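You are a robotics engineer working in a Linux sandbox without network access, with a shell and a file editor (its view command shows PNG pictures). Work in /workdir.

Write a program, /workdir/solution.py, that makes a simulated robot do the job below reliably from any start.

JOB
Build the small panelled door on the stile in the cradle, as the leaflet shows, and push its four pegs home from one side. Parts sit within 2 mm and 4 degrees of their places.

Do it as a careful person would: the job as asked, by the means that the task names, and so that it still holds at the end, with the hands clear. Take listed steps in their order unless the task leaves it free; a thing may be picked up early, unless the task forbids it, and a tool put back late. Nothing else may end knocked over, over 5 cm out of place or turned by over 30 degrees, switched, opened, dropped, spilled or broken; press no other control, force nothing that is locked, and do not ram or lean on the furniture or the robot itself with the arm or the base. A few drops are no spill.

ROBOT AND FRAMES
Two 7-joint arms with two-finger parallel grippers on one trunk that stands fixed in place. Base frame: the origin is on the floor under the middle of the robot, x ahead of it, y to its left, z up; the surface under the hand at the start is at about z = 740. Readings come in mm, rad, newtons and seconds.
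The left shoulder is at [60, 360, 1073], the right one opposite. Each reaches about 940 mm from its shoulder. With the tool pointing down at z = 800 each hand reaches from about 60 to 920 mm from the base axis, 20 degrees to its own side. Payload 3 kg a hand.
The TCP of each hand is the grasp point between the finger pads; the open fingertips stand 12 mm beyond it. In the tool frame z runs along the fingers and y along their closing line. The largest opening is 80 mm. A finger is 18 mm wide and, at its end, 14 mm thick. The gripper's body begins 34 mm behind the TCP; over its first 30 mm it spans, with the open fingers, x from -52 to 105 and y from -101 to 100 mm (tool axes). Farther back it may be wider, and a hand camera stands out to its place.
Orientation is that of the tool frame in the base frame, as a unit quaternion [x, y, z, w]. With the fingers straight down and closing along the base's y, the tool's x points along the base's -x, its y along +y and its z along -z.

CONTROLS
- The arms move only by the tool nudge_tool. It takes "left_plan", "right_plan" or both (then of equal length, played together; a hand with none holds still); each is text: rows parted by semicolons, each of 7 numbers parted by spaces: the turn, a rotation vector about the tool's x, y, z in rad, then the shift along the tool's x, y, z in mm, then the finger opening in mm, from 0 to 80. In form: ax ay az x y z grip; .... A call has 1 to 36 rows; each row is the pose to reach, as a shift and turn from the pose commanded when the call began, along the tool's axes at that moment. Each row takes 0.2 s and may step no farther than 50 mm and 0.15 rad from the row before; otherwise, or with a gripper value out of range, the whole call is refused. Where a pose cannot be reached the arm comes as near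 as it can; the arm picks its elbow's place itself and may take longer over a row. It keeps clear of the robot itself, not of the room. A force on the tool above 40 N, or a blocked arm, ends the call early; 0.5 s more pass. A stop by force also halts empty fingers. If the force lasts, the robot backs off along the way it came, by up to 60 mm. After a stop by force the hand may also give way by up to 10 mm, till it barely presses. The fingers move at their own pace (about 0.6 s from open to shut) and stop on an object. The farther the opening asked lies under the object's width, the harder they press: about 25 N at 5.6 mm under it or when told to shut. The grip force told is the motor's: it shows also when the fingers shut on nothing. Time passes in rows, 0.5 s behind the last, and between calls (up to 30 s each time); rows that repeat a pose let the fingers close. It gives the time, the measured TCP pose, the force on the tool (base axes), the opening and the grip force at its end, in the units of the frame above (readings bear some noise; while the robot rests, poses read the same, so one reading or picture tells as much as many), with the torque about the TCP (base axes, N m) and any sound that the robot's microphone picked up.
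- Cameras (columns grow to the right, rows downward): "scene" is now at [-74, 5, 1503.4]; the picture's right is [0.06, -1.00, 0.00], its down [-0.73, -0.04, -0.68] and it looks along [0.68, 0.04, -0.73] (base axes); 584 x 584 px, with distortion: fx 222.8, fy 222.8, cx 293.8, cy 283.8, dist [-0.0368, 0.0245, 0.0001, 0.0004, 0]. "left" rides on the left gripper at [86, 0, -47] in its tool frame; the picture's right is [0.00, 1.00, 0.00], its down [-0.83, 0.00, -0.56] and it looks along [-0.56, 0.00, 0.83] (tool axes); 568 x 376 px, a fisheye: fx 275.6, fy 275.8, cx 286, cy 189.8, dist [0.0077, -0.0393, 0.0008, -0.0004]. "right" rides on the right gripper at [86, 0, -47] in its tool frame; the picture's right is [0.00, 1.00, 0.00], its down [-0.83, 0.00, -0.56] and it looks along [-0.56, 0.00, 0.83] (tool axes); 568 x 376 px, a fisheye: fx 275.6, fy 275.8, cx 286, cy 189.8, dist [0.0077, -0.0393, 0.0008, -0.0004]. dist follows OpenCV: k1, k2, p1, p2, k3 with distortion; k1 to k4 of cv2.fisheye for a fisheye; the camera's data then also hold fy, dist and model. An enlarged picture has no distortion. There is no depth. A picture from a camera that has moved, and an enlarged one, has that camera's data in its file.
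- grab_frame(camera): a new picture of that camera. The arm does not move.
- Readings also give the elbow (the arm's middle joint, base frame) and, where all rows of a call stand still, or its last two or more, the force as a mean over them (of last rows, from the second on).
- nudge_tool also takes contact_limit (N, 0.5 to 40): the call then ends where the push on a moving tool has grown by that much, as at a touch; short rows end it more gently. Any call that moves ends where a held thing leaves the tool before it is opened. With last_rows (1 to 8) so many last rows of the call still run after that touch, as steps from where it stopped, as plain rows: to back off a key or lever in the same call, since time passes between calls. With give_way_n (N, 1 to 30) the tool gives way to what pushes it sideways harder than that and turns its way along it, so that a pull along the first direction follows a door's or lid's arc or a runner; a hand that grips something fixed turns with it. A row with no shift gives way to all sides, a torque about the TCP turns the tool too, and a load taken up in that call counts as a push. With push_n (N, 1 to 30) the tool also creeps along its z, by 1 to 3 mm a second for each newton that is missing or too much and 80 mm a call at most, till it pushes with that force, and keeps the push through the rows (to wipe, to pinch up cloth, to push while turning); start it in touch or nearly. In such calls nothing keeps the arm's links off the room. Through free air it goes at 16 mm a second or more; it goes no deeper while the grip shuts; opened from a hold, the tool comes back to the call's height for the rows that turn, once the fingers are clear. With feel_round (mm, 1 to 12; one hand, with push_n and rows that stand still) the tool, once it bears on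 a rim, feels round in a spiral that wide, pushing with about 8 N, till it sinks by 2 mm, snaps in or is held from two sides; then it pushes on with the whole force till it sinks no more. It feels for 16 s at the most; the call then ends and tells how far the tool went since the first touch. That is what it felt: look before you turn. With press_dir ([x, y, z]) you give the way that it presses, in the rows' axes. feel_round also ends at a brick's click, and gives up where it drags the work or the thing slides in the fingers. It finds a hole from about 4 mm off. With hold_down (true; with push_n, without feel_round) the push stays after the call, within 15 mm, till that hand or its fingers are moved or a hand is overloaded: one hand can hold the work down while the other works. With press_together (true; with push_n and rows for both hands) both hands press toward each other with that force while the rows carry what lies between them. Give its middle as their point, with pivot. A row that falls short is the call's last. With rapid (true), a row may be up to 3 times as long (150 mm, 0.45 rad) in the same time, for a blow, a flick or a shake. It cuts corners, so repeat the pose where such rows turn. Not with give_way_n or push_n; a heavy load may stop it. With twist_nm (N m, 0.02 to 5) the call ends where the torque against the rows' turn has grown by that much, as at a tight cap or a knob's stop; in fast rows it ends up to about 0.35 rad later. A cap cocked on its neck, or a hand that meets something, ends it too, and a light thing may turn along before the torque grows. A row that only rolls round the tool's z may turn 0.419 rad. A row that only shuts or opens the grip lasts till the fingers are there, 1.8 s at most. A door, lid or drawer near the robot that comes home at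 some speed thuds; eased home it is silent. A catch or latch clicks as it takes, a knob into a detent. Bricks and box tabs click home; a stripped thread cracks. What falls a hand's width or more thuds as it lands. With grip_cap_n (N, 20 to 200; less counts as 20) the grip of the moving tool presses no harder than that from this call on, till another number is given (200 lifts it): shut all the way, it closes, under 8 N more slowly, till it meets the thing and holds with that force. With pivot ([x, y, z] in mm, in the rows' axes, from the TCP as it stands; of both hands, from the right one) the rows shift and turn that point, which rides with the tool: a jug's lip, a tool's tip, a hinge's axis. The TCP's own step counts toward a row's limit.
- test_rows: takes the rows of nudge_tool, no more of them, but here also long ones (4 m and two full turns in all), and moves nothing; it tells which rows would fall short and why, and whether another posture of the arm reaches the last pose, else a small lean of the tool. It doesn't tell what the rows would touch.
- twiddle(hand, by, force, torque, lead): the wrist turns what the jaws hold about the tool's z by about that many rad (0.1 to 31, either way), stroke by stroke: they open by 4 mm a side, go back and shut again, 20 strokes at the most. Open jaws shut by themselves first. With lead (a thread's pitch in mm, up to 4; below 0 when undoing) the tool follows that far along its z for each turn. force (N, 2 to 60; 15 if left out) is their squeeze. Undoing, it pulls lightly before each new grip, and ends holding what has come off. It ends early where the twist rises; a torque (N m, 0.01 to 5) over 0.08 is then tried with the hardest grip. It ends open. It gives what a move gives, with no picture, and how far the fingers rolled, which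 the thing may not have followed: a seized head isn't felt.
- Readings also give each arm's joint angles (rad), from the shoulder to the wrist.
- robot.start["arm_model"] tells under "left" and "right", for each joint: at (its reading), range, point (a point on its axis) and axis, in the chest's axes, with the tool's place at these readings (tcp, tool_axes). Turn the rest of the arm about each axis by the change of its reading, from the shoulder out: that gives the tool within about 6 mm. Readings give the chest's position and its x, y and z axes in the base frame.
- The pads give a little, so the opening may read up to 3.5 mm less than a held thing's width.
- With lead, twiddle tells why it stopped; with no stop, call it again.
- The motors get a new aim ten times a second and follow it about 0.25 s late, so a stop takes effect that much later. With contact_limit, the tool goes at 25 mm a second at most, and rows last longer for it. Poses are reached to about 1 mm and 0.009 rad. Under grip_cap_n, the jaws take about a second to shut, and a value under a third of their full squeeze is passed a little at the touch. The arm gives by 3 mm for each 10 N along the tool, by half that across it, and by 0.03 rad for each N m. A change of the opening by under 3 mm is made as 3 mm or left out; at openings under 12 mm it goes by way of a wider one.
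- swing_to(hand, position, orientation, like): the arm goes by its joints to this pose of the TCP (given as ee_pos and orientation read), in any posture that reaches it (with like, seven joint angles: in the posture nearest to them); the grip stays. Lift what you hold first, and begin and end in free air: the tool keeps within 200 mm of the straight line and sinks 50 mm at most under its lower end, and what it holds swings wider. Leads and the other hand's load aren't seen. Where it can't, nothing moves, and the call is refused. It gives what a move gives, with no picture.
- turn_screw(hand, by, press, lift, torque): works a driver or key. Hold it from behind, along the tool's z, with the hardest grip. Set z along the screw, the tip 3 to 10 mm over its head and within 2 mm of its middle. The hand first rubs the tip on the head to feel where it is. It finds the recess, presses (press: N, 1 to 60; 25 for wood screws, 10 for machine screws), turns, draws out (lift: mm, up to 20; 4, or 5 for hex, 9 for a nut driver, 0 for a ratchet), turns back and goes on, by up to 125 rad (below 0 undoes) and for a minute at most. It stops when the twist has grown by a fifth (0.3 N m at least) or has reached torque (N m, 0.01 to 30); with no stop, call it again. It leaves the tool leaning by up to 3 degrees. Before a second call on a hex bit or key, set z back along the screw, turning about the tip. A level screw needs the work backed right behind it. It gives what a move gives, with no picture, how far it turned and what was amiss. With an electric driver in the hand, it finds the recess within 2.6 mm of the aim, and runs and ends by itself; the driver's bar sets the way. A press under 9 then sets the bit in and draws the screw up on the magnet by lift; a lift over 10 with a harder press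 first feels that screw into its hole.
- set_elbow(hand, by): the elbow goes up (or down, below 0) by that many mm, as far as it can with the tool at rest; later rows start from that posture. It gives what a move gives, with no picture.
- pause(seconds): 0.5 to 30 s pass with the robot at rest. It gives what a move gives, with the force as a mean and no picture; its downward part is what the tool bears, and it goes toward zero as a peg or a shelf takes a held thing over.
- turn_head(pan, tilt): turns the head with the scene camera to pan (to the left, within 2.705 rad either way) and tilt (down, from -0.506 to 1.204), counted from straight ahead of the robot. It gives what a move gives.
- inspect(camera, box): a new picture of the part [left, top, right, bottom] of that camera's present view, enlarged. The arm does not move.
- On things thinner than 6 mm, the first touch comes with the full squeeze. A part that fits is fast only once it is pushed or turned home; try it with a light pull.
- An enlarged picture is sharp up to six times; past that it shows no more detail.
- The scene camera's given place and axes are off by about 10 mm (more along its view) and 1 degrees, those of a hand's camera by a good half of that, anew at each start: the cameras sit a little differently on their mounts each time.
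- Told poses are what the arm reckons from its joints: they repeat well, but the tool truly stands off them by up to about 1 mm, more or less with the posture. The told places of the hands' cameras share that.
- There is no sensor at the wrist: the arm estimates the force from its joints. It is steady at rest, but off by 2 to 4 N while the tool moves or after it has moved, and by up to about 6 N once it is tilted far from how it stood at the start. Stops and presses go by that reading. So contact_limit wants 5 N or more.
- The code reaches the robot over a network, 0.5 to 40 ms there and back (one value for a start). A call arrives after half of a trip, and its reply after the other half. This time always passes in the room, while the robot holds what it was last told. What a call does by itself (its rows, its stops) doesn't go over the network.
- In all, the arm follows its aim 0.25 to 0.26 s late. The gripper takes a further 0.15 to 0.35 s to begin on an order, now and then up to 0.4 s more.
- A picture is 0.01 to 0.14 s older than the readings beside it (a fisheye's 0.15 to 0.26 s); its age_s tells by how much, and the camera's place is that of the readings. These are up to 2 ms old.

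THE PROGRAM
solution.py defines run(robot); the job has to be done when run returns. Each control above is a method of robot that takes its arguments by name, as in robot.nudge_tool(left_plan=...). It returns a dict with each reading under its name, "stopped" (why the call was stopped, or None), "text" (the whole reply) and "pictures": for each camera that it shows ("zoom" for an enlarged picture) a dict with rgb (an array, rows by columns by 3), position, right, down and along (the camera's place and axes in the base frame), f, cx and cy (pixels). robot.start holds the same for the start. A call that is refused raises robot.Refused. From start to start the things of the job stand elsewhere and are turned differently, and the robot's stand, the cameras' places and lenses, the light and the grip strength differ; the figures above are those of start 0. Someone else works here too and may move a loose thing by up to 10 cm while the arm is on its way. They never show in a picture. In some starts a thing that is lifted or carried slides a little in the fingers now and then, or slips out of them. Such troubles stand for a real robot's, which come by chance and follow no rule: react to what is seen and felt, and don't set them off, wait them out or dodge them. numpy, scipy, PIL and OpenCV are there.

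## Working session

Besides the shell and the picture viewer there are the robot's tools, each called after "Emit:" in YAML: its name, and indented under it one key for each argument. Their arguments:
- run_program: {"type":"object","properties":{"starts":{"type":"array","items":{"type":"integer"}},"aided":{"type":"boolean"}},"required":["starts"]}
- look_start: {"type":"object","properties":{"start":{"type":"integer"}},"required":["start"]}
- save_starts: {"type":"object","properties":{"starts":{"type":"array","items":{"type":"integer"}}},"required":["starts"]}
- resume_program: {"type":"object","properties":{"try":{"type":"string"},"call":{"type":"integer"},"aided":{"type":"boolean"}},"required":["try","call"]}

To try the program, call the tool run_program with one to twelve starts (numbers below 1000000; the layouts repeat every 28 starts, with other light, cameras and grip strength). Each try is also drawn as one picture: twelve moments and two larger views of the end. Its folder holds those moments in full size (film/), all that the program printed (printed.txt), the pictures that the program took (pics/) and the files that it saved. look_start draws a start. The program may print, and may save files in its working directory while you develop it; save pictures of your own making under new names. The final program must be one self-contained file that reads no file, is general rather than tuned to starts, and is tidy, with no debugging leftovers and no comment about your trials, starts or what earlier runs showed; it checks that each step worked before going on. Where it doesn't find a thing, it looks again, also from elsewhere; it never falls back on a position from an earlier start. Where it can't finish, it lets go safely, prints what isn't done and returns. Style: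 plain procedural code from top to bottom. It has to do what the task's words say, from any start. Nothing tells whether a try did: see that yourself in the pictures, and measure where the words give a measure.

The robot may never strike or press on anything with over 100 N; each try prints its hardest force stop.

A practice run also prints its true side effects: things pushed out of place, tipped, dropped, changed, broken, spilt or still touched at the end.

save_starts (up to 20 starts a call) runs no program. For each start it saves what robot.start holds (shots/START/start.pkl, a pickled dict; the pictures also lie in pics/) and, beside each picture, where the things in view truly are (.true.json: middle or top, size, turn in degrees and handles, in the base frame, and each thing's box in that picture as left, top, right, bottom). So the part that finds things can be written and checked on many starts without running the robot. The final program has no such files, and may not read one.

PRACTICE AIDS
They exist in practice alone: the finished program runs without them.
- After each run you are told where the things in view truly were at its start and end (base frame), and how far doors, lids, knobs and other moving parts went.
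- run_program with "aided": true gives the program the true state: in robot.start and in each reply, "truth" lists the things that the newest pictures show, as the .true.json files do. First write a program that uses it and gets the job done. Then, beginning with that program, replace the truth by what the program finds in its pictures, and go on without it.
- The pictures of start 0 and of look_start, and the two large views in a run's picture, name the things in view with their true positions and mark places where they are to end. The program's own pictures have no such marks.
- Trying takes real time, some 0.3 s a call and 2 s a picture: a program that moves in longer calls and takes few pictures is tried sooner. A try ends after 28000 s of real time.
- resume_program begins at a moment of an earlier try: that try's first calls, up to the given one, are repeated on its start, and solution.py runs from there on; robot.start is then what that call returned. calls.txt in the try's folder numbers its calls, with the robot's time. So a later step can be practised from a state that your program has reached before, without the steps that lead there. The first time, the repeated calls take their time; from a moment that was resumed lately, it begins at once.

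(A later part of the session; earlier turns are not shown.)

Emit:
run_program:
  starts: [0,1,2,3,5,7]

```text
start 0: the program ran to its end; ended at 669 s after 585 calls; force stops 0; side effects: panel door peg0 is still touched; picture: runs/016_start0/film.png
truly, at the start (base frame, mm): end rail middle [745.0, 291.0, 805.0], turned 106.0 degrees; end rail middle [743.0, 409.0, 763.0], turned 54.0 degrees; middle rail middle [718.0, 248.0, 795.0], turned -82.0 degrees; raised panel middle [820.0, -310.0, 812.0], turned -90.0 degrees; raised panel middle [895.0, -310.0, 812.0], turned -90.0 degrees; grooved stile middle [672.0, -10.0, 772.0], turned -90.0 degrees; door peg middle [723.0, -255.0, 792.0], turned -90.0 degrees; door peg middle [723.0, -295.0, 792.0], turned -90.0 degrees; door peg middle [723.0, -335.0, 792.0], turned -90.0 degrees; door peg middle [723.0, -375.0, 792.0], turned -90.0 degrees; grooved stile middle [790.0, -20.0, 796.0], turned -90.0 degrees
truly, at the end (base frame, mm): end rail middle [790.0, -146.0, 868.0], turned 90.0 degrees; end rail middle [790.0, 106.0, 868.0], turned -90.0 degrees; middle rail middle [790.0, -20.0, 868.0], turned -90.0 degrees; raised panel middle [790.0, -84.0, 868.0], turned -90.0 degrees; raised panel middle [790.0, 42.0, 868.0], turned -90.0 degrees; grooved stile middle [790.0, -20.0, 940.0], turned 90.0 degrees; door peg middle [688.0, -254.0, 791.0], turned -92.0 degrees; door peg middle [723.0, -295.0, 792.0], turned -90.0 degrees; door peg middle [723.0, -335.0, 792.0], turned -91.0 degrees; door peg middle [723.0, -375.0, 792.0], turned -90.0 degrees; grooved stile middle [790.0, -20.0, 796.0], turned -90.0 degrees; door jig board middle [790.0, -20.0, 772.0], turned -90.0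 degrees; wagon jig board middle [655.0, -20.0, 497.0], turned -90.0 degrees

[1123 582] put aside peg 1
[1126 585]  refit v51 peg 1 score 0.69 n [76] moved [-0.13  0.11 -0.01  0.93 -0.06 -0.37] at [ 689.6 -253.3  791.7] gap 11.9
Traceback (most recent call last):
  File "solution.py", line 1687, in run
    try: _run(Spy(robot))
         ~~~~^^^^^^^^^^^^
  File "solution.py", line 1619, in run
    if not next_step(robot):
           ~~~~~~~~~^^^^^^^
  File "solution.py", line 1651, in g
    r=f(*a,**k)
  File "solution.py", line 1608, in next_step
    fit_next(robot, kinds[0])
    ~~~~~~~~^^^^^^^^^^^^^^^^^
  File "solution.py", line 1568, in fit_next
    return put_aside(robot, other)
  File "solution.py", line 1651, in g
    r=f(*a,**k)
  File "solution.py", line 1397, in put_aside
    goal = bring(robot, name, goals + [dict(goal, pose=goal['pose'] @ spin(Z, 180)) for goal in goals])
  File "solution.py", line 1370, in bring
    costs = placing_costs(name, hand, dict(tool=tool[None], width=np.array([thing['width']])), goals)[:, 0]
            ~~~~~~~~~~~~~~~~~~~~~~~~~~~~~~~~~~~~~~~~~~~~~~~~~~~~~~~~~~~~~~~~~~~~~~~~~~~~~~~~~~~~~~~~~^^^^^^
IndexError: too many indices for array: array is 1-dimensional, but 2 were indexed
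Traceback (most recent call last):
  File "solution.py", line 1687, in run
    try: _run(Spy(robot))
         ~~~~^^^^^^^^^^^^
  File "solution.py", line 1619, in run
    if not next_step(robot):
           ~~~~~~~~~^^^^^^^
  File "solution.py", line 1651, in g
    r=f(*a,**k)
  File "solution.py", line 1608, in next_step
    fit_next(robot, kinds[0])
    ~~~~~~~~^^^^^^^^^^^^^^^^^
  File "solution.py", line 1568, in fit_next
    return put_aside(robot, other)
  File "solution.py", line 1651, in g
    r=f(*a,**k)
  File "solution.py", line 1397, in put_aside
    goal = bring(robot, name, goals + [dict(goal, pose=goal['pose'] @ spin(Z, 180)) for goal in goals])
  File "solution.py", line 1370, in bring
    costs = placing_costs(name, hand, dict(tool=tool[None], width=np.array([thing['width']])), goals)[:, 0]
            ~~~~~~~~~~~~~~~~~~~~~~~~~~~~~~~~~~~~~~~~~~~~~~~~~~~~~~~~~~~~~~~~~~~~~~~~~~~~~~~~~~~~~~~~~^^^^^^
IndexError: too many indices for array: array is 1-dimensional, but 2 were indexed

[1126 585] end; robot time 990
[1126 585] top stile top stile [0.   1.33 0.14]
[1126 585] near panel right panel [0.1  0.72 0.51]
[1126 585] far panel left panel [0.59 0.25 0.42]
[1126 585] rail 1 left end rail [0.06 1.16 0.37]
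[1126 585] rail 2 right end rail [-0.24  1.37  0.55]
[1126 585] rail 3 middle rail [0.29 0.68 0.32]

start 1: the program ran to its end; ended at 687 s after 858 calls; force stops 0; side effects: panel door rail0 is still touched; picture: runs/016_start1/film.png
truly, at the start (base frame, mm): end rail middle [801.0, 447.0, 763.0], turned 62.0 degrees; end rail middle [806.0, 330.0, 763.0], turned -33.0 degrees; middle rail middle [714.0, 361.0, 795.0], turned -66.0 degrees; raised panel middle [820.0, -260.0, 812.0], turned -90.0 degrees; raised panel middle [895.0, -260.0, 812.0], turned -90.0 degrees; grooved stile middle [672.0, 40.0, 772.0], turned -90.0 degrees; door peg middle [723.0, -205.0, 792.0], turned -90.0 degrees; door peg middle [723.0, -245.0, 792.0], turned -90.0 degrees; door peg middle [723.0, -285.0, 792.0], turned -90.0 degrees; door peg middle [723.0, -325.0, 792.0], turned -90.0 degrees; grooved stile middle [790.0, 30.0, 796.0], turned -90.0 degrees
truly, at the end (base frame, mm): end rail middle [470.0, 379.0, 1080.0], turned 90.0 degrees; end rail middle [790.0, -95.0, 868.0], turned 90.0 degrees; middle rail middle [790.0, 30.0, 868.0], turned -90.0 degrees; raised panel middle [820.0, -260.0, 812.0], turned -90.0 degrees; raised panel middle [895.0, -260.0, 812.0], turned -90.0 degrees; grooved stile middle [672.0, 40.0, 772.0], turned -90.0 degrees; door peg middle [723.0, -205.0, 792.0], turned -90.0 degrees; door peg middle [723.0, -245.0, 792.0], turned -90.0 degrees; door peg middle [723.0, -285.0, 792.0], turned -90.0 degrees; door peg middle [723.0, -325.0, 792.0], turned -90.0 degrees; grooved stile middle [790.0, 30.0, 796.0], turned -90.0 degrees
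8 -0.01  0.  ] at [784.2 155.4 904.6] gap 39.6
[1189 751]    short left [31.94  0.68 -0.41 -0.01 -0.15 -0.14] F [ 0.9  0.5 -0.5]
[1189 751]  push left asked 37.1 went 5.1 limit 8 False F [ 0.9  0.5 -0.5]
[1198 760]  refit v70 rail 3 score 0.64 n [263, 460] moved [-0.02  0.27 -0.22  0.1  -0.07 -0.02] at [784.1 154.5 907.3] gap 39.6
[1207 769]  refit v71 rail 3 score 0.64 n [261, 459] moved [ 0.01 -0.4  -0.07 -0.03 -0.03 -0.05] at [784.9 155.9 904.7] gap 39.5
[1212 771]    short left [31.64  0.09  0.11 -0.07 -0.06  0.11] F [ 0.6 -0.8 -0.8]
[1212 771]  push left asked 36.8 went 4.9 limit 8 False F [ 0.6 -0.8 -0.8]
the rail 3 would not go in
[1213 772] --- step
[1214 773]  gap left 39.5 F [ 0.7 -0.1 -2.5]
[1218 776]  refit v72 rail 3 score 0.79 n [256] moved [ 2.24 -0.64 -2.92 -0.08 -0.31  0.23] at [781.7 155.7 904.3] gap 39.5
[1218 776]  votes {'rail 3': ('end', [-123.0, 0.0, -108.0])}
[1222 779] insert rail 3 left end rail left short 0 z [1.   0.03 0.01]
[1234 790]  refit v73 rail 3 score 0.66 n [262, 461] moved [-1.98  0.98  2.89  0.19  0.36 -0.2 ] at [786.3 154.5 937.5] gap 39.5
[1244 799]  refit v74 rail 3 score 0.64 n [263, 461] moved [-0.67  0.11  0.32 -0.15 -0.01 -0.02] at [784.8 155.2 904.5] gap 39.5
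[1249 801]    short left [32.52  0.04  0.15 -0.19  0.04  0.14] F [ 1.2 -0.2 -1.2]
[1249 801]  push left asked 37.7 went 5.2 limit 8 False F [ 1.2 -0.2 -1.2]
[1258 810]  refit v75 rail 3 score 0.67 n [263, 460] moved [ 0.2  -0.06  0.02 -0.06 -0.05 -0.04] at [784.  156.  906.6] gap 39.5
[1267 819]  refit v76 rail 3 score 0.64 n [264, 459] moved [ 0.03 -0.35 -0.25  0.13  0.02  0.02] at [784.6 155.7 904.9] gap 39.5
[1272 821]    short left [31.64 -0.24  0.5  -0.11 -0.16 -0.01] F [ 0.7 -1.  -1.5]
[1272 821]  push left asked 37.1 went 5.1 limit 8 False F [ 0.7 -1.  -1.5]
[1281 830]  refit v77 rail 3 score 0.61 n [265, 455] moved [-0.51 -1.23 -0.33  0.44 -0.09  0.25] at [785.  157.4 906.3] gap 39.5
[1290 839]  refit v78 rail 3 score 0.66 n [263, 457] moved [ 0.65  1.37  0.69 -0.48  0.11 -0.31] at [784.4 154.  905.7] gap 39.5
[1299 848]  refit v79 rail 3 score 0.65 n [263, 459] moved [ 0.01  0.03 -0.11 -0.04 -0.11 -0.04] at [784.5 154.9 904.6] gap 39.5
[1305 850]    short left [31.63 -0.13  0.4  -0.08 -0.1   0.07] F [ 1.  -0.6 -0.9]
[1305 850]  push left asked 37.0 went 5.0 limit 8 False F [ 1.  -0.6 -0.9]
the rail 3 would not go in
[1318 858] end; robot time 1122
[1318 858] rail 1 middle rail [-1.26  2.46  1.43]
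[1318 858] rail 2 right end rail [0.06 3.1  2.61]

start 2: the program ran to its end; ended at 611 s after 563 calls; force stops 0; side effects: panel door peg0 is still touched; picture: runs/016_start2/film.png
truly, at the start (base frame, mm): end rail middle [740.0, 420.0, 760.0], turned 97.0 degrees; end rail middle [823.0, 357.0, 763.0], turned 122.0 degrees; middle rail middle [799.0, 216.0, 763.0], turned -40.0 degrees; raised panel middle [820.0, -310.0, 812.0], turned -90.0 degrees; raised panel middle [895.0, -310.0, 812.0], turned -90.0 degrees; grooved stile middle [672.0, -10.0, 772.0], turned -90.0 degrees; door peg middle [723.0, -255.0, 792.0], turned -90.0 degrees; door peg middle [723.0, -295.0, 792.0], turned -90.0 degrees; door peg middle [723.0, -335.0, 792.0], turned -90.0 degrees; door peg middle [723.0, -375.0, 792.0], turned -90.0 degrees; grooved stile middle [790.0, -20.0, 796.0], turned -90.0 degrees; door jig board middle [790.0, -20.0, 772.0], turned -90.0 degrees
truly, at the end (base frame, mm): end rail middle [790.0, 106.0, 868.0], turned -90.0 degrees; end rail middle [790.0, -146.0, 868.0], turned 90.0 degrees; middle rail middle [790.0, -20.0, 868.0], turned -91.0 degrees; raised panel middle [790.0, -84.0, 868.0], turned -90.0 degrees; raised panel middle [791.0, 44.0, 868.0], turned 90.0 degrees; grooved stile middle [790.0, -20.0, 940.0], turned 90.0 degrees; door peg middle [689.0, -253.0, 790.0], turned -93.0 degrees; door peg middle [723.0, -295.0, 792.0], turned -92.0 degrees; door peg middle [723.0, -335.0, 792.0], turned -91.0 degrees; door peg middle [723.0, -375.0, 792.0], turned -91.0 degrees; grooved stile middle [790.0, -20.0, 796.0], turned -90.0 degrees; door jig board middle [790.0, -20.0, 772.0], turned -90.0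 degrees; wagon jig board middle [655.0, -20.0, 497.0], turned -90.0 degrees
0] put aside peg 1
[1057 563]  refit v45 peg 1 score 0.62 n [44] moved [ -4.72   2.06   5.92  -0.41 -30.3    9.34] at [ 676.7 -250.6  795.4] gap 11.8
Traceback (most recent call last):
  File "solution.py", line 1687, in run
    try: _run(Spy(robot))
         ~~~~^^^^^^^^^^^^
  File "solution.py", line 1619, in run
    if not next_step(robot):
           ~~~~~~~~~^^^^^^^
  File "solution.py", line 1651, in g
    r=f(*a,**k)
  File "solution.py", line 1608, in next_step
    fit_next(robot, kinds[0])
    ~~~~~~~~^^^^^^^^^^^^^^^^^
  File "solution.py", line 1568, in fit_next
    return put_aside(robot, other)
  File "solution.py", line 1651, in g
    r=f(*a,**k)
  File "solution.py", line 1397, in put_aside
    goal = bring(robot, name, goals + [dict(goal, pose=goal['pose'] @ spin(Z, 180)) for goal in goals])
  File "solution.py", line 1370, in bring
    costs = placing_costs(name, hand, dict(tool=tool[None], width=np.array([thing['width']])), goals)[:, 0]
            ~~~~~~~~~~~~~~~~~~~~~~~~~~~~~~~~~~~~~~~~~~~~~~~~~~~~~~~~~~~~~~~~~~~~~~~~~~~~~~~~~~~~~~~~~^^^^^^
IndexError: too many indices for array: array is 1-dimensional, but 2 were indexed
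Traceback (most recent call last):
  File "solution.py", line 1687, in run
    try: _run(Spy(robot))
         ~~~~^^^^^^^^^^^^
  File "solution.py", line 1619, in run
    if not next_step(robot):
           ~~~~~~~~~^^^^^^^
  File "solution.py", line 1651, in g
    r=f(*a,**k)
  File "solution.py", line 1608, in next_step
    fit_next(robot, kinds[0])
    ~~~~~~~~^^^^^^^^^^^^^^^^^
  File "solution.py", line 1568, in fit_next
    return put_aside(robot, other)
  File "solution.py", line 1651, in g
    r=f(*a,**k)
  File "solution.py", line 1397, in put_aside
    goal = bring(robot, name, goals + [dict(goal, pose=goal['pose'] @ spin(Z, 180)) for goal in goals])
  File "solution.py", line 1370, in bring
    costs = placing_costs(name, hand, dict(tool=tool[None], width=np.array([thing['width']])), goals)[:, 0]
            ~~~~~~~~~~~~~~~~~~~~~~~~~~~~~~~~~~~~~~~~~~~~~~~~~~~~~~~~~~~~~~~~~~~~~~~~~~~~~~~~~~~~~~~~~^^^^^^
IndexError: too many indices for array: array is 1-dimensional, but 2 were indexed

[1057 563] end; robot time 912
[1057 563] top stile top stile [-0.24  1.54  0.17]
[1057 563] near panel right panel [0.01 0.63 0.43]
[1057 563] far panel left panel [0.45 0.79 0.45]
[1057 563] rail 1 right end rail [-0.37  0.83  0.67]
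[1057 563] rail 3 left end rail [0.21 1.04 0.43]
[1057 563] rail 2 middle rail [0.11 0.79 0.39]

start 3: the program ran to its end; ended at 592 s after 514 calls; force stops 0; side effects: panel door peg0 is still touched; picture: runs/016_start3/film.png
truly, at the start (base frame, mm): end rail middle [832.0, 176.0, 763.0], turned -62.0 degrees; end rail middle [648.0, 413.0, 760.0], turned -121.0 degrees; middle rail middle [846.0, 282.0, 763.0], turned 87.0 degrees; raised panel middle [820.0, -360.0, 812.0], turned -90.0 degrees; raised panel middle [895.0, -360.0, 812.0], turned -90.0 degrees; grooved stile middle [672.0, -60.0, 772.0], turned -90.0 degrees; door peg middle [723.0, -305.0, 792.0], turned -90.0 degrees; door peg middle [723.0, -345.0, 792.0], turned -90.0 degrees; door peg middle [723.0, -385.0, 792.0], turned -90.0 degrees; door peg middle [723.0, -425.0, 792.0], turned -90.0 degrees; grooved stile middle [790.0, -70.0, 796.0], turned -90.0 degrees; door jig board middle [790.0, -70.0, 772.0], turned -90.0 degrees
truly, at the end (base frame, mm): end rail middle [790.0, 56.0, 868.0], turned -90.0 degrees; end rail middle [791.0, -196.0, 868.0], turned 90.0 degrees; middle rail middle [790.0, -70.0, 868.0], turned 90.0 degrees; raised panel middle [791.0, -133.0, 868.0], turned -90.0 degrees; raised panel middle [790.0, -7.0, 868.0], turned 90.0 degrees; grooved stile middle [790.0, -69.0, 940.0], turned 90.0 degrees; door peg middle [689.0, -305.0, 791.0], turned -90.0 degrees; door peg middle [723.0, -345.0, 792.0], turned -90.0 degrees; door peg middle [723.0, -385.0, 792.0], turned -90.0 degrees; door peg middle [723.0, -425.0, 792.0], turned -90.0 degrees; grooved stile middle [790.0, -70.0, 796.0], turned -90.0 degrees; door jig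 board middle [790.0, -70.0, 772.0], turned -90.0 degrees
 511] put aside peg 1
[ 988 514]  refit v39 peg 1 score 0.55 n [22] moved [-4.79 -0.54 -0.08 -0.64 -2.57  1.73] at [ 674.2 -305.5  790. ] gap 11.6
Traceback (most recent call last):
  File "solution.py", line 1687, in run
    try: _run(Spy(robot))
         ~~~~^^^^^^^^^^^^
  File "solution.py", line 1619, in run
    if not next_step(robot):
           ~~~~~~~~~^^^^^^^
  File "solution.py", line 1651, in g
    r=f(*a,**k)
  File "solution.py", line 1608, in next_step
    fit_next(robot, kinds[0])
    ~~~~~~~~^^^^^^^^^^^^^^^^^
  File "solution.py", line 1568, in fit_next
    return put_aside(robot, other)
  File "solution.py", line 1651, in g
    r=f(*a,**k)
  File "solution.py", line 1397, in put_aside
    goal = bring(robot, name, goals + [dict(goal, pose=goal['pose'] @ spin(Z, 180)) for goal in goals])
  File "solution.py", line 1370, in bring
    costs = placing_costs(name, hand, dict(tool=tool[None], width=np.array([thing['width']])), goals)[:, 0]
            ~~~~~~~~~~~~~~~~~~~~~~~~~~~~~~~~~~~~~~~~~~~~~~~~~~~~~~~~~~~~~~~~~~~~~~~~~~~~~~~~~~~~~~~~~^^^^^^
IndexError: too many indices for array: array is 1-dimensional, but 2 were indexed
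Traceback (most recent call last):
  File "solution.py", line 1687, in run
    try: _run(Spy(robot))
         ~~~~^^^^^^^^^^^^
  File "solution.py", line 1619, in run
    if not next_step(robot):
           ~~~~~~~~~^^^^^^^
  File "solution.py", line 1651, in g
    r=f(*a,**k)
  File "solution.py", line 1608, in next_step
    fit_next(robot, kinds[0])
    ~~~~~~~~^^^^^^^^^^^^^^^^^
  File "solution.py", line 1568, in fit_next
    return put_aside(robot, other)
  File "solution.py", line 1651, in g
    r=f(*a,**k)
  File "solution.py", line 1397, in put_aside
    goal = bring(robot, name, goals + [dict(goal, pose=goal['pose'] @ spin(Z, 180)) for goal in goals])
  File "solution.py", line 1370, in bring
    costs = placing_costs(name, hand, dict(tool=tool[None], width=np.array([thing['width']])), goals)[:, 0]
            ~~~~~~~~~~~~~~~~~~~~~~~~~~~~~~~~~~~~~~~~~~~~~~~~~~~~~~~~~~~~~~~~~~~~~~~~~~~~~~~~~~~~~~~~~^^^^^^
IndexError: too many indices for array: array is 1-dimensional, but 2 were indexed

[ 988 514] end; robot time 865
[ 988 514] top stile top stile [0.06 1.27 0.32]
[ 988 514] near panel right panel [0.02 0.91 0.45]
[ 988 514] far panel left panel [0.38 0.26 0.32]
[ 988 514] rail 1 right end rail [-0.14  1.31  0.76]
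[ 988 514] rail 2 middle rail [-0.15  0.58  0.47]
[ 988 514] rail 3 left end rail [-0.22  1.41  0.56]

start 5: the program ran to its end; ended at 773 s after 740 calls; force stops 0; side effects: panel door peg3 is still touched; picture: runs/016_start5/film.png
truly, at the start (base frame, mm): end rail middle [716.0, 333.0, 795.0], turned 89.0 degrees; end rail middle [790.0, 516.0, 762.0], turned -122.0 degrees; middle rail middle [704.0, 406.0, 792.0], turned -90.0 degrees; raised panel middle [820.0, -210.0, 812.0], turned -90.0 degrees; raised panel middle [895.0, -210.0, 812.0], turned -90.0 degrees; grooved stile middle [672.0, 90.0, 772.0], turned -90.0 degrees; door peg middle [723.0, -155.0, 792.0], turned -90.0 degrees; door peg middle [723.0, -195.0, 792.0], turned -90.0 degrees; door peg middle [723.0, -235.0, 792.0], turned -90.0 degrees; door peg middle [723.0, -275.0, 792.0], turned -90.0 degrees; grooved stile middle [790.0, 80.0, 796.0], turned -90.0 degrees
truly, at the end (base frame, mm): end rail middle [790.0, -46.0, 868.0], turned 90.0 degrees; end rail middle [791.0, 205.0, 868.0], turned -90.0 degrees; middle rail middle [791.0, 79.0, 868.0], turned -90.0 degrees; raised panel middle [791.0, 16.0, 868.0], turned -90.0 degrees; raised panel middle [790.0, 142.0, 868.0], turned 90.0 degrees; grooved stile middle [790.0, 79.0, 940.0], turned -90.0 degrees; door peg middle [782.0, 205.0, 801.0], turned -88.0 degrees; door peg middle [782.0, -47.0, 801.0], turned -91.0 degrees; door peg middle [782.0, 205.0, 935.0], turned -87.0 degrees; door peg middle [689.0, -275.0, 791.0], turned -90.0 degrees; grooved stile middle [790.0, 79.0, 796.0], turned -90.0 degrees; door jig board middle [790.0, 80.0, 772.0], turned -90.0 degrees

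Traceback (most recent call last):
  File "solution.py", line 1687, in run
    try: _run(Spy(robot))
         ~~~~^^^^^^^^^^^^
  File "solution.py", line 1619, in run
    if not next_step(robot):
           ~~~~~~~~~^^^^^^^
  File "solution.py", line 1651, in g
    r=f(*a,**k)
  File "solution.py", line 1608, in next_step
    fit_next(robot, kinds[0])
    ~~~~~~~~^^^^^^^^^^^^^^^^^
  File "solution.py", line 1568, in fit_next
    return put_aside(robot, other)
  File "solution.py", line 1651, in g
    r=f(*a,**k)
  File "solution.py", line 1397, in put_aside
    goal = bring(robot, name, goals + [dict(goal, pose=goal['pose'] @ spin(Z, 180)) for goal in goals])
  File "solution.py", line 1370, in bring
    costs = placing_costs(name, hand, dict(tool=tool[None], width=np.array([thing['width']])), goals)[:, 0]
            ~~~~~~~~~~~~~~~~~~~~~~~~~~~~~~~~~~~~~~~~~~~~~~~~~~~~~~~~~~~~~~~~~~~~~~~~~~~~~~~~~~~~~~~~~^^^^^^
IndexError: too many indices for array: array is 1-dimensional, but 2 were indexed
Traceback (most recent call last):
  File "solution.py", line 1687, in run
    try: _run(Spy(robot))
         ~~~~^^^^^^^^^^^^
  File "solution.py", line 1619, in run
    if not next_step(robot):
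           ~~~~~~~~~^^^^^^^
  File "solution.py", line 1651, in g
    r=f(*a,**k)
  File "solution.py", line 1608, in next_step
    fit_next(robot, kinds[0])
    ~~~~~~~~^^^^^^^^^^^^^^^^^
  File "solution.py", line 1568, in fit_next
    return put_aside(robot, other)
  File "solution.py", line 1651, in g
    r=f(*a,**k)
  File "solution.py", line 1397, in put_aside
    goal = bring(robot, name, goals + [dict(goal, pose=goal['pose'] @ spin(Z, 180)) for goal in goals])
  File "solution.py", line 1370, in bring
    costs = placing_costs(name, hand, dict(tool=tool[None], width=np.array([thing['width']])), goals)[:, 0]
            ~~~~~~~~~~~~~~~~~~~~~~~~~~~~~~~~~~~~~~~~~~~~~~~~~~~~~~~~~~~~~~~~~~~~~~~~~~~~~~~~~~~~~~~~~^^^^^^
IndexError: too many indices for array: array is 1-dimensional, but 2 were indexed

[1296 740] end; robot time 1137
[1296 740] top stile top stile [0.36 0.59 0.35]
[1296 740] near panel right panel [1.21 0.51 0.66]
[1296 740] far panel left panel [0.13 0.5  0.78]
[1296 740] peg 1 lower left peg [0.23 1.24 2.59]
[1296 740] peg 2 lower right peg [-0.22  0.38  2.48]
[1296 740] peg 3 upper left peg [0.34 0.46 3.08]
[1296 740] rail 1 middle rail [0.55 0.44 0.18]
[1296 740] rail 2 right end rail [0.9  0.86 0.31]
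[1296 740] rail 3 left end rail [-0.25  0.41  0.66]

start 7: the program ran to its end; ended at 706 s after 626 calls; force stops 0; side effects: panel door peg0 is still touched; picture: runs/016_start7/film.png
truly, at the start (base frame, mm): end rail middle [760.0, 440.0, 793.0], turned 124.0 degrees; end rail middle [852.0, 361.0, 763.0], turned 6.0 degrees; middle rail middle [794.0, 429.0, 763.0], turned 13.0 degrees; raised panel middle [820.0, -210.0, 812.0], turned -90.0 degrees; raised panel middle [895.0, -210.0, 812.0], turned -90.0 degrees; grooved stile middle [672.0, 90.0, 772.0], turned -90.0 degrees; door peg middle [723.0, -155.0, 792.0], turned -90.0 degrees; door peg middle [723.0, -195.0, 792.0], turned -90.0 degrees; door peg middle [723.0, -235.0, 792.0], turned -90.0 degrees; door peg middle [723.0, -275.0, 792.0], turned -90.0 degrees; grooved stile middle [790.0, 80.0, 796.0], turned -90.0 degrees
truly, at the end (base frame, mm): end rail middle [790.0, -46.0, 868.0], turned 90.0 degrees; end rail middle [790.0, 206.0, 868.0], turned -90.0 degrees; middle rail middle [790.0, 80.0, 868.0], turned 90.0 degrees; raised panel middle [790.0, 17.0, 868.0], turned -90.0 degrees; raised panel middle [790.0, 143.0, 868.0], turned 90.0 degrees; grooved stile middle [790.0, 80.0, 940.0], turned -90.0 degrees; door peg middle [688.0, -155.0, 789.0], turned -90.0 degrees; door peg middle [723.0, -195.0, 792.0], turned -90.0 degrees; door peg middle [723.0, -235.0, 792.0], turned -90.0 degrees; door peg middle [723.0, -275.0, 792.0], turned -90.0 degrees; grooved stile middle [790.0, 80.0, 796.0], turned -90.0 degrees; door jig board middle [790.0, 80.0, 772.0], turned -90.0 degrees
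2]
[1199 623] put aside peg 1
[1202 626]  refit v57 peg 1 score 0.75 n [74] moved [-0.    0.   -0.22 -0.24  0.35  0.01] at [ 683.7 -154.4  789.7] gap 11.7
Traceback (most recent call last):
  File "solution.py", line 1687, in run
    try: _run(Spy(robot))
         ~~~~^^^^^^^^^^^^
  File "solution.py", line 1619, in run
    if not next_step(robot):
           ~~~~~~~~~^^^^^^^
  File "solution.py", line 1651, in g
    r=f(*a,**k)
  File "solution.py", line 1608, in next_step
    fit_next(robot, kinds[0])
    ~~~~~~~~^^^^^^^^^^^^^^^^^
  File "solution.py", line 1568, in fit_next
    return put_aside(robot, other)
  File "solution.py", line 1651, in g
    r=f(*a,**k)
  File "solution.py", line 1397, in put_aside
    goal = bring(robot, name, goals + [dict(goal, pose=goal['pose'] @ spin(Z, 180)) for goal in goals])
  File "solution.py", line 1370, in bring
    costs = placing_costs(name, hand, dict(tool=tool[None], width=np.array([thing['width']])), goals)[:, 0]
            ~~~~~~~~~~~~~~~~~~~~~~~~~~~~~~~~~~~~~~~~~~~~~~~~~~~~~~~~~~~~~~~~~~~~~~~~~~~~~~~~~~~~~~~~~^^^^^^
IndexError: too many indices for array: array is 1-dimensional, but 2 were indexed
Traceback (most recent call last):
  File "solution.py", line 1687, in run
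    try: _run(Spy(robot))
         ~~~~^^^^^^^^^^^^
  File "solution.py", line 1619, in run
    if not next_step(robot):
           ~~~~~~~~~^^^^^^^
  File "solution.py", line 1651, in g
    r=f(*a,**k)
  File "solution.py", line 1608, in next_step
    fit_next(robot, kinds[0])
    ~~~~~~~~^^^^^^^^^^^^^^^^^
  File "solution.py", line 1568, in fit_next
    return put_aside(robot, other)
  File "solution.py", line 1651, in g
    r=f(*a,**k)
  File "solution.py", line 1397, in put_aside
    goal = bring(robot, name, goals + [dict(goal, pose=goal['pose'] @ spin(Z, 180)) for goal in goals])
  File "solution.py", line 1370, in bring
    costs = placing_costs(name, hand, dict(tool=tool[None], width=np.array([thing['width']])), goals)[:, 0]
            ~~~~~~~~~~~~~~~~~~~~~~~~~~~~~~~~~~~~~~~~~~~~~~~~~~~~~~~~~~~~~~~~~~~~~~~~~~~~~~~~~~~~~~~~~^^^^^^
IndexError: too many indices for array: array is 1-dimensional, but 2 were indexed

[1202 626] end; robot time 1058
[1202 626] top stile top stile [0.7  1.84 0.77]
[1202 626] near panel right panel [1.78 2.81 0.9 ]
[1202 626] far panel left panel [0.69 0.97 0.68]
[1202 626] rail 1 right end rail [0.47 1.06 1.05]
[1202 626] rail 2 left end rail [0.53 0.99 1.35]
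[1202 626] rail 3 middle rail [0.48 1.4  0.73]
```

```bash
cd /workdir; for s in 0 1 2 3 5 7; do echo == $s; grep -v "^\[\|^ \|Trace\|Index\|^$" runs/016_start$s/printed.txt | uniq -c; grep "TEXT" runs/016_start$s/printed.txt | cut -c1-110 | head -5; done; grep -v "step\|gap left\|gap right\|votes" runs/016_start1/printed.txt | head -48 | cut -c1-190
```

```text
== 0
      1 the left arm stopped on its way: stopped (left hand): the held thing left the tool; the commanded pose is now the measured one
      1 there is no way to bring the peg 1 to its place
[ 940 456]    TEXT stopped (left hand): the held thing left the tool; the commanded pose is now the measured o
== 1
      1 the rail 1 would not line up
      3 the rail 2 would not go in
      4 the rail 3 would not go in
== 2
      1 the rail 2 slipped out of the jaws
      1 there is no way to bring the peg 1 to its place
[ 160  80]    TEXT stopped in row 13 (left hand): the held thing left the tool; the commanded pose is now the 
== 3
      1 the left arm stopped on its way: stopped (left hand): the held thing left the tool; the commanded pose is now the measured one
      1 the rail 3 slipped out of the jaws
      1 there is no way to bring the peg 1 to its place
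[ 420 214]    TEXT heard: thud
[ 420 214]    TEXT stopped (left hand): the held thing left the tool; the commanded pose is now the measured o
== 5
      1 there is no way to bring the peg 4 to its place
== 7
      1 there is no grip on the rail 3
      1 there is no way to bring the peg 1 to its place
[  91  70] calibrated True [789.95  29.91 741.49   0.05   0.06  -0.01] [array([ 1.24,  3.96, -2.72, -0.28, -0.08, -0.21]), array([-3.82,  4.87, -0.22,  0.23, -0.07, -0.7 ])] [0.82 0.8  0.7  
[ 112  70]  pick_out rail 1 0.76 [714.   360.88 797.23]
[ 113  70]  pick_out rail 2 0.70 [806.16 329.93 764.82]
[ 114  70]  pick_out rail 3 0.69 [801.1  447.05 764.91]
[ 115  70] take rail 1 middle rail left w 40.0 skew 0 tcp in part [-9.  0. -0.] z [-0.  0. -1.] from None
[ 130  75]  refit v1 rail 1 score 0.81 n [285] moved [ 0.34  0.07 -0.25  0.08 -0.76  0.38] at [713.7 360.8 796.8] gap None
[ 145  82]  refit v2 rail 1 score 0.83 n [245] moved [ 0.19 -0.01 -0.62  0.04  0.81 -0.37] at [713.6 360.5 857. ] gap 39.3
[ 158  87] insert rail 1 middle rail left short 0 z [1.   0.01 0.02]
[ 178  98]  refit v3 rail 1 score 0.65 n [250, 451] moved [ 2.56 -0.77  2.7  -0.26 -0.03 -0.35] at [792.6  29.7 936.1] gap 39.3
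[ 194 107]  refit v4 rail 1 score 0.65 n [251, 449] moved [-0.43  0.42 -0.11  0.17 -0.14  0.09] at [790.1  28.7 904. ] gap 39.3
[ 209 116]  refit v5 rail 1 score 0.63 n [253, 447] moved [ 0.03  0.51  0.4   0.56 -0.28  0.09] at [789.7  29.2 904.1] gap 39.3
[ 222 125]  refit v6 rail 1 score 0.65 n [252, 448] moved [-0.53 -0.75 -0.   -0.59  0.32  0.13] at [789.5  27.4 902.9] gap 39.3
[ 237 134]  refit v7 rail 1 score 0.62 n [251, 444] moved [ 0.73  1.56 -0.24  0.4  -0.11  0.01] at [789.9  30.3 903.8] gap 39.3
[ 250 143]  refit v8 rail 1 score 0.64 n [252, 449] moved [-0.17 -2.    0.24 -0.19 -0.02 -0.24] at [789.6  26.6 904. ] gap 39.3
the rail 1 would not line up
[ 257 148]  refit v9 rail 1 score 0.80 n [246] moved [-2.62  1.05 -3.27  0.02  0.23  0.23] at [787.1  30.  901. ] gap 39.3
[ 265 151] insert rail 1 middle rail left short 0 z [1.   0.   0.01]
[ 283 162]  refit v10 rail 1 score 0.65 n [251, 444] moved [ 3.    0.3   3.18 -0.11 -0.11 -0.09] at [793.   29.8 937.1] gap 39.3
[ 298 171]  refit v11 rail 1 score 0.62 n [251, 448] moved [-0.24 -0.87  0.15  0.18 -0.1  -0.25] at [789.5  28.2 904.5] gap 39.3
[ 312 180]  refit v12 rail 1 score 0.65 n [254, 450] moved [-0.26 -0.07 -0.01 -0.05  0.04  0.1 ] at [790.3  29.5 903.9] gap 39.3
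[ 326 182]  push left asked 37.1 went 33.5 limit 8 True F [-0.6  1.2  3.9]
[ 341 192]  refit v13 rail 1 score 0.68 n [235, 452] moved [ 0.12  0.08 -0.64  0.3  -0.17 -0.24] at [790.3  29.5 869.8] gap None
[ 341 192] SEATED rail 1 middle rail [0.01 0.72 0.31] jig [789.65  28.18  -0.23]
[ 345 194] take rail 2 end rail left w 40.0 skew 0 tcp in part [-9.  0. -0.] z [-0.  0. -1.] from None
[ 355 202]  refit v14 rail 2 score 0.88 n [300] moved [ 0.02 -2.08 -1.68 -0.22  0.35 -0.03] at [806.2 330.6 765.1] gap None
[ 369 209]  refit v15 rail 2 score 0.86 n [253] moved [ 0.26 -0.18  0.19  0.23 -0.41 -0.17] at [805.8 330.6 824.7] gap 39.3
[ 382 214] insert rail 2 right end rail left short 0 z [ 1. -0. -0.]
[ 400 225]  refit v16 rail 2 score 0.59 n [261, 358] moved [ 1.23 -0.24  2.81  0.25 -0.17 -0.38] at [790.5 -97.6 936.4] gap 39.3
[ 418 234]  refit v17 rail 2 score 0.64 n [262, 353] moved [-0.91 -0.4  -0.11 -0.46  0.32 -0.17] at [789.2 -95.9 903.2] gap 39.3
[ 426 236]    short left [30.96  0.55 -0.84  0.11 -0.12 -0.04] F [ 0.4 -0.4 -0.2]
[ 426 236]  push left asked 37.2 went 6.3 limit 8 False F [ 0.4 -0.4 -0.2]
[ 441 245]  refit v18 rail 2 score 0.60 n [261, 354] moved [0.06 0.12 0.13 0.25 0.24 1.29] at [788.9 -95.1 906.1] gap 39.3
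[ 457 254]  refit v19 rail 2 score 0.62 n [258, 351] moved [-0.11  0.11 -0.07 -0.18  0.   -0.95] at [790.2 -95.4 902.4] gap 39.3
[ 470 263]  refit v20 rail 2 score 0.62 n [257, 350] moved [ 0.31  0.18  0.28  0.36 -0.43 -0.29] at [789.2 -94.4 903.2] gap 39.3
[ 476 265]    short left [30.49  0.21 -0.97 -0.05  0.24  0.12] F [ 0.1 -0.6 -1. ]
[ 476 265]  push left asked 37.4 went 6.1 limit 8 False F [ 0.1 -0.6 -1. ]
[ 489 274]  refit v21 rail 2 score 0.61 n [257, 352] moved [-0.07 -0.11 -0.18 -0.06  0.08 -0.32] at [789.9 -94.7 905.8] gap 39.3
[ 504 283]  refit v22 rail 2 score 0.61 n [260, 351] moved [-0.29 -0.2   0.16 -0.36  0.37  0.39] at [789.3 -95.8 903.1] gap 39.3
[ 518 292]  refit v23 rail 2 score 0.61 n [262, 351] moved [ 0.54 -0.07  0.01  0.36 -0.28 -0.12] at [790.5 -95.6 903.1] gap 39.3
[ 524 294]    short left [30.81 -0.39 -0.73  0.04 -0.03 -0.13] F [-1.1  0.   0.2]
[ 524 294]  push left asked 37.1 went 6.0 limit 8 False F [-1.1  0.   0.2]
the rail 2 would not go in
[ 533 299]  refit v24 rail 2 score 0.81 n [253] moved [-1.2   0.59 -3.81 -0.31  0.2   0.84] at [788.8 -94.3 901.9] gap 39.3
[ 540 302] insert rail 2 right end rail left short 0 z [ 1.  0. -0.]
[ 561 313]  refit v25 rail 2 score 0.61 n [260, 356] moved [ 1.37 -0.32  4.18  0.08  0.   -0.55] at [791.2 -95.2 937.6] gap 39.3
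[ 577 322]  refit v26 rail 2 score 0.62 n [264, 350] moved [-0.42 -0.24 -0.33  0.14 -0.12 -0.28] at [789.9 -96.  902.3] gap 39.3
[ 584 324]    short left [30.79  0.47 -0.6   0.1  -0.23 -0.16] F [ 0.4  0.  -0.1]
[ 584 324]  push left asked 36.9 went 5.8 limit 8 False F [ 0.4  0.  -0.1]
```

```bash
cd /workdir; python3 dev/mont.py /tmp/m.jpg 1 0.7 runs/016_start1/v002_rail_1.jpg runs/016_start1/v004_rail_1.jpg runs/016_start1/v017_rail_2.jpg; cat dev/mont.py; grep -h calibrated runs/016_start*/printed.txt | cut -c1-260
```

```text
import sys, numpy as np
from PIL import Image
def mont(files, out, cols=2, scale=1.0):
    ims=[Image.open(f).convert('RGB') for f in files]
    w=int(max(i.width for i in ims)*scale); h=int(max(i.height for i in ims)*scale)
    rows=(len(ims)+cols-1)//cols
    M=Image.new('RGB',(w*cols,h*rows))
    for k,i in enumerate(ims):
        M.paste(i.resize((int(i.width*scale),int(i.height*scale)),Image.LANCZOS),((k%cols)*w,(k//cols)*h))
    M.save(out)
if __name__=='__main__':
    mont(sys.argv[4:], sys.argv[1], int(sys.argv[2]), float(sys.argv[3]))
[  84  70] calibrated True [789.06 -19.77 740.15   0.01   0.13  -0.06] [array([ 8.37, -2.31,  8.12, -0.11,  0.07,  0.58]), array([ 2.5 ,  1.85,  5.11, -0.48,  0.17, -0.02])] [0.83 0.78 0.7  0.77 0.65 0.65 0.66 0.73]
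[  91  70] calibrated True [789.95  29.91 741.49   0.05   0.06  -0.01] [array([ 1.24,  3.96, -2.72, -0.28, -0.08, -0.21]), array([-3.82,  4.87, -0.22,  0.23, -0.07, -0.7 ])] [0.82 0.8  0.7  0.77 0.75 0.7  0.78 0.79]
[  87  70] calibrated True [789.72 -20.49 739.39   0.     0.06  -0.04] [array([  6.87,  -2.49, -12.6 ,  -0.04,  -0.42,  -0.16]), array([-1.12,  1.07, -0.72,  0.13,  0.65,  0.45])] [0.81 0.79 0.79 0.79 0.76 0.73 0.75 0.75]
[  92  69] calibrated True [789.63 -70.24 740.27  -0.01   0.07   0.03] [array([ 6.38,  7.7 ,  3.64, -0.25, -0.41, -0.13]), array([-4.73,  4.08, -5.3 , -0.02,  0.27, -0.12])] [0.83 0.79 0.72 0.76 0.81 0.8  0.82 0.86]
[  85  70] calibrated True [789.41  79.47 739.67  -0.06   0.07  -0.01] [array([ 3.76, -3.53,  4.87,  0.14, -0.3 , -0.01]), array([ 1.72,  3.69,  0.29,  0.12, -0.44, -0.04])] [0.82 0.81 0.72 0.79 0.64 0.63 0.62 0.69]
[  95  70] calibrated True [789.99  80.06 740.07   0.01   0.04   0.04] [array([-1.56,  6.54,  0.61,  0.4 , -0.24,  0.34]), array([-0.85,  2.76,  3.11,  0.29,  0.06,  0.31])] [0.83 0.79 0.72 0.74 0.73 0.68 0.72 0.81]
```

View /workdir/runs/016_start1/v017_rail_2.jpg

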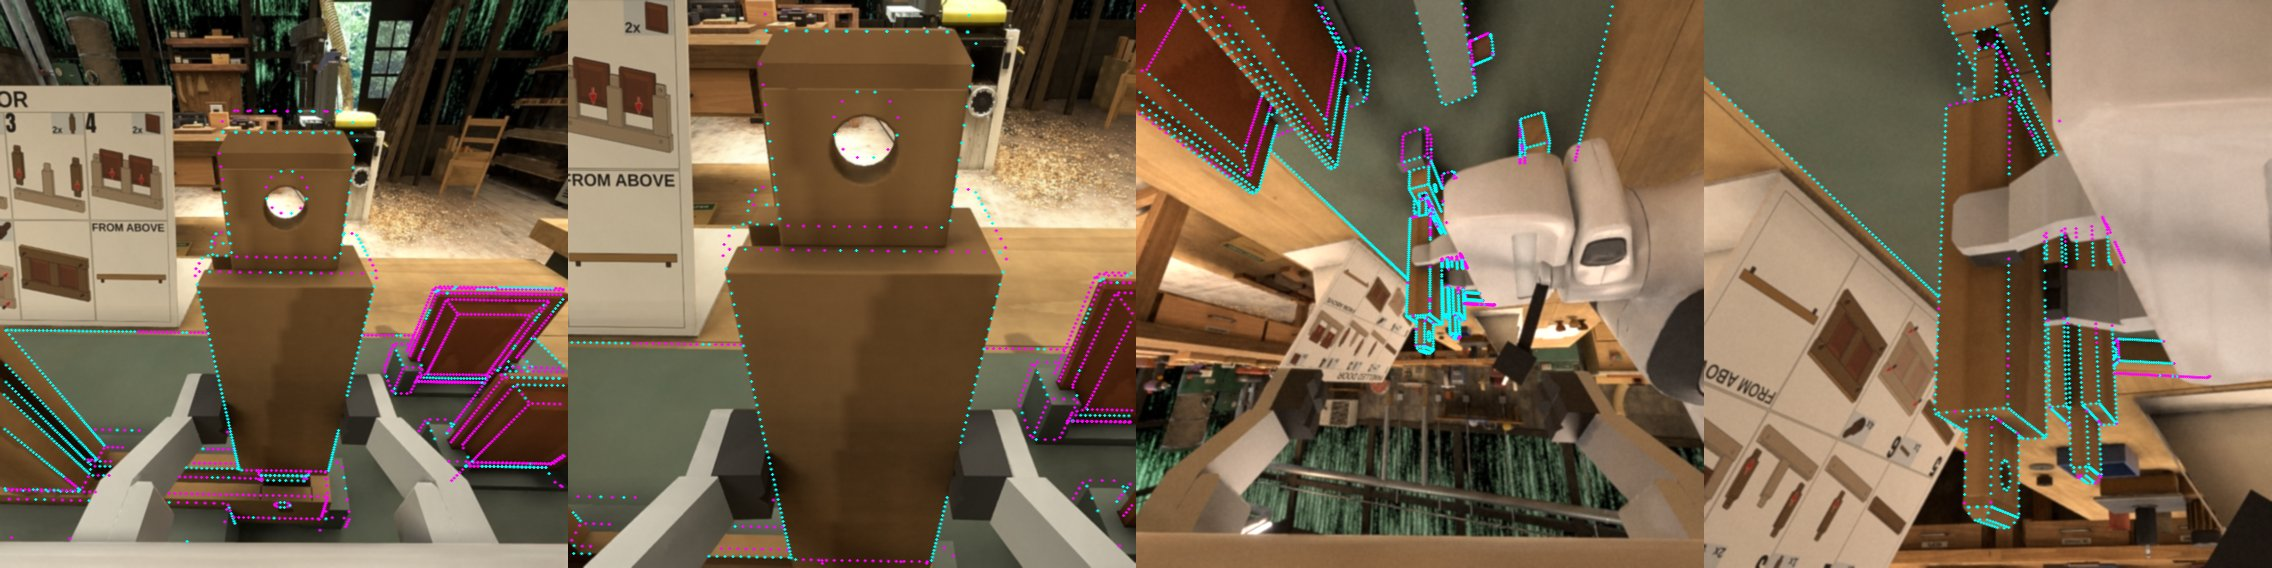

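```bash
cd /workdir; for s in 0 2 3 7; do echo == $s; grep "peg" runs/016_start$s/printed.txt | cut -c1-170|head -4; done; echo; grep -A40 "take peg 1" runs/016_start5/printed.txt | grep -v "step" | cut -c1-170 | head -24;  python3 dev/mont.py /tmp/m.jpg 2 0.8 runs/016_start0/v049* runs/016_start0/v050* runs/016_start2/v044* runs/016_start3/v038*
```

```text
== 0
[1105 565] take peg 1 peg right w 13.0 skew 0 tcp in part [-16.62   0.55   2.05] z [ 0.74 -0.18 -0.65] from None
[1113 574]  refit v49 peg 1 score 0.64 n [30] moved [-1.57  0.45 -0.18 -0.34  0.97 -1.15] at [ 716.3 -254.6  791.4] gap None
[1121 581]  refit v50 peg 1 score 0.61 n [81] moved [ 8.48  0.36  0.33  2.11 10.09 -1.76] at [ 689.7 -253.5  791.7] gap 11.9
there is no way to bring the peg 1 to its place
== 2
[1032 543] take peg 1 peg right w 13.0 skew 0 tcp in part [-16.62   0.55   2.05] z [ 0.74 -0.18 -0.65] from None
[1039 552]  refit v43 peg 1 score 0.64 n [32] moved [-0.09  0.85 -0.06 -0.02  0.9  -1.88] at [ 719.1 -254.6  791.3] gap None
[1052 559]  refit v44 peg 1 score 0.54 n [22] moved [-3.28  0.09 -0.8   0.77 -1.46 -1.09] at [ 681.6 -252.9  789.7] gap 11.8
there is no way to bring the peg 1 to its place
== 3
[ 957 493] take peg 1 peg right w 13.0 skew 0 tcp in part [-16.62   0.55   2.05] z [ 0.74 -0.18 -0.65] from None
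[ 967 503]  refit v37 peg 1 score 0.63 n [32] moved [-2.26  0.56 -0.37 -1.75  1.14 -0.15] at [ 717.7 -304.6  792. ] gap None
[ 981 510]  refit v38 peg 1 score 0.48 n [24] moved [-3.78 -0.33 -0.55 -0.11 -5.08 -0.02] at [ 678.9 -305.   790.6] gap 11.6
there is no way to bring the peg 1 to its place
== 7
[1178 608] take peg 1 peg left w 13.0 skew 0 tcp in part [-17.1   0.    1.5] z [ 0.89 -0.   -0.45] from None
[1184 615]  refit v55 peg 1 score 0.78 n [58] moved [-1.5   0.33  0.61 -0.02  0.51 -0.03] at [ 718.7 -154.7  792.5] gap None
[1197 622]  refit v56 peg 1 score 0.74 n [74] moved [-0.13  0.3  -0.38 -1.66 -1.76  0.71] at [ 683.6 -154.4  790. ] gap 11.7
there is no way to bring the peg 1 to its place

[1043 546] take peg 1 peg left w 13.0 skew 0 tcp in part [-17.1   0.    1.5] z [ 0.89 -0.   -0.46] from None
[1050 554]  refit v47 peg 1 score 0.78 n [72] moved [ 1.18  0.9   0.66 -0.95  0.41  0.04] at [ 719.8 -154.8  792.4] gap None
[1054 557]  gap left 12.0 F [-3.   0.2  1.8]
[1061 561]  refit v48 peg 1 score 0.77 n [78] moved [-0.06 -0.4  -0.63  1.67  0.01  0.01] at [ 684.8 -155.4  790.5] gap 12.0
[1064 563] insert peg 1 lower left peg left short 0 z [ 0.87  0.23 -0.44]
[1078 575]  refit v49 peg 1 score 0.81 n [78, 69] moved [-0.4  -0.12 -0.47 -0.51  0.01  0.16] at [722.3 203.8 800. ] gap 12.0
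[1088 584]  refit v50 peg 1 score 0.81 n [78, 61] moved [-0.23  0.13 -0.29 -0.92 -0.1  -0.29] at [752.2 206.9 800.3] gap 12.0
[1097 593]  refit v51 peg 1 score 0.80 n [79, 63] moved [ 0.3  -0.14  0.02 -1.3   0.08  0.01] at [753.4 205.8 801.3] gap 12.0
[1107 595]    short left [-1.57  0.02 -2.27  0.1   0.2  -0.26] F [-6.5  0.6  1.5]
[1107 595]  push left asked 29.3 went 26.4 limit 8 False F [-6.5  0.6  1.5]
[1117 605]  refit v52 peg 1 score 0.82 n [55, 55] moved [ 0.57 -0.36 -0.62 -0.47 -2.75  0.14] at [779.4 205.2 800. ] gap None
[1117 605] SEATED peg 1 lower left peg [0.12 0.63 2.76] jig [790.    79.61   0.04]
[1120 607] take peg 2 peg left w 13.0 skew 0 tcp in part [-17.1   0.    1.5] z [ 0.89  0.   -0.45] from None
[1125 613]  refit v53 peg 2 score 0.76 n [62] moved [ 0.39  0.27  0.45 -0.82  0.57 -0.2 ] at [ 720.1 -195.1  792.2] gap None
[1130 616]  gap left 12.0 F [-3.  -0.7  1.6]
[1136 620]  refit v54 peg 2 score 0.75 n [77] moved [-0.71 -0.37 -0.23 -0.25 -0.03 -0.01] at [ 684.9 -194.9  790.7] gap 12.0
[1140 622] insert peg 2 lower right peg left short 0 z [ 0.87 -0.13 -0.48]
[1152 633]  refit v55 peg 2 score 0.79 n [75, 51] moved [ 0.01 -0.23 -0.7  -1.04 -0.69  0.1 ] at [722.5 -47.8 801.1] gap 12.0
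[1162 642]  refit v56 peg 2 score 0.74 n [77, 7] moved [-0.42  0.31  0.96  0.17  1.06 -0.11] at [753.4 -45.4 801.4] gap 12.0
[1172 651]  refit v57 peg 2 score 0.70 n [77, 13] moved [-0.01 -0.06 -0.69 -0.11 -0.01 -0.16] at [752.  -46.5 800.2] gap 12.0
[1182 653]    short left [-1.87  0.29 -2.5  -0.06 -0.11  0.22] F [-4.1  0.1  0.5]
[1182 653]  push left asked 29.0 went 25.9 limit 8 False F [-4.1  0.1  0.5]
[1192 663]  refit v58 peg 2 score 0.82 n [57, 69] moved [ 0.8  -0.67 -0.42 -0.32 -2.48  0.26] at [779.5 -47.2 800.4] gap None
[1192 663] SEATED peg 2 lower right peg [0.06 0.51 2.3 ] jig [790.02  79.37   0.07]
```

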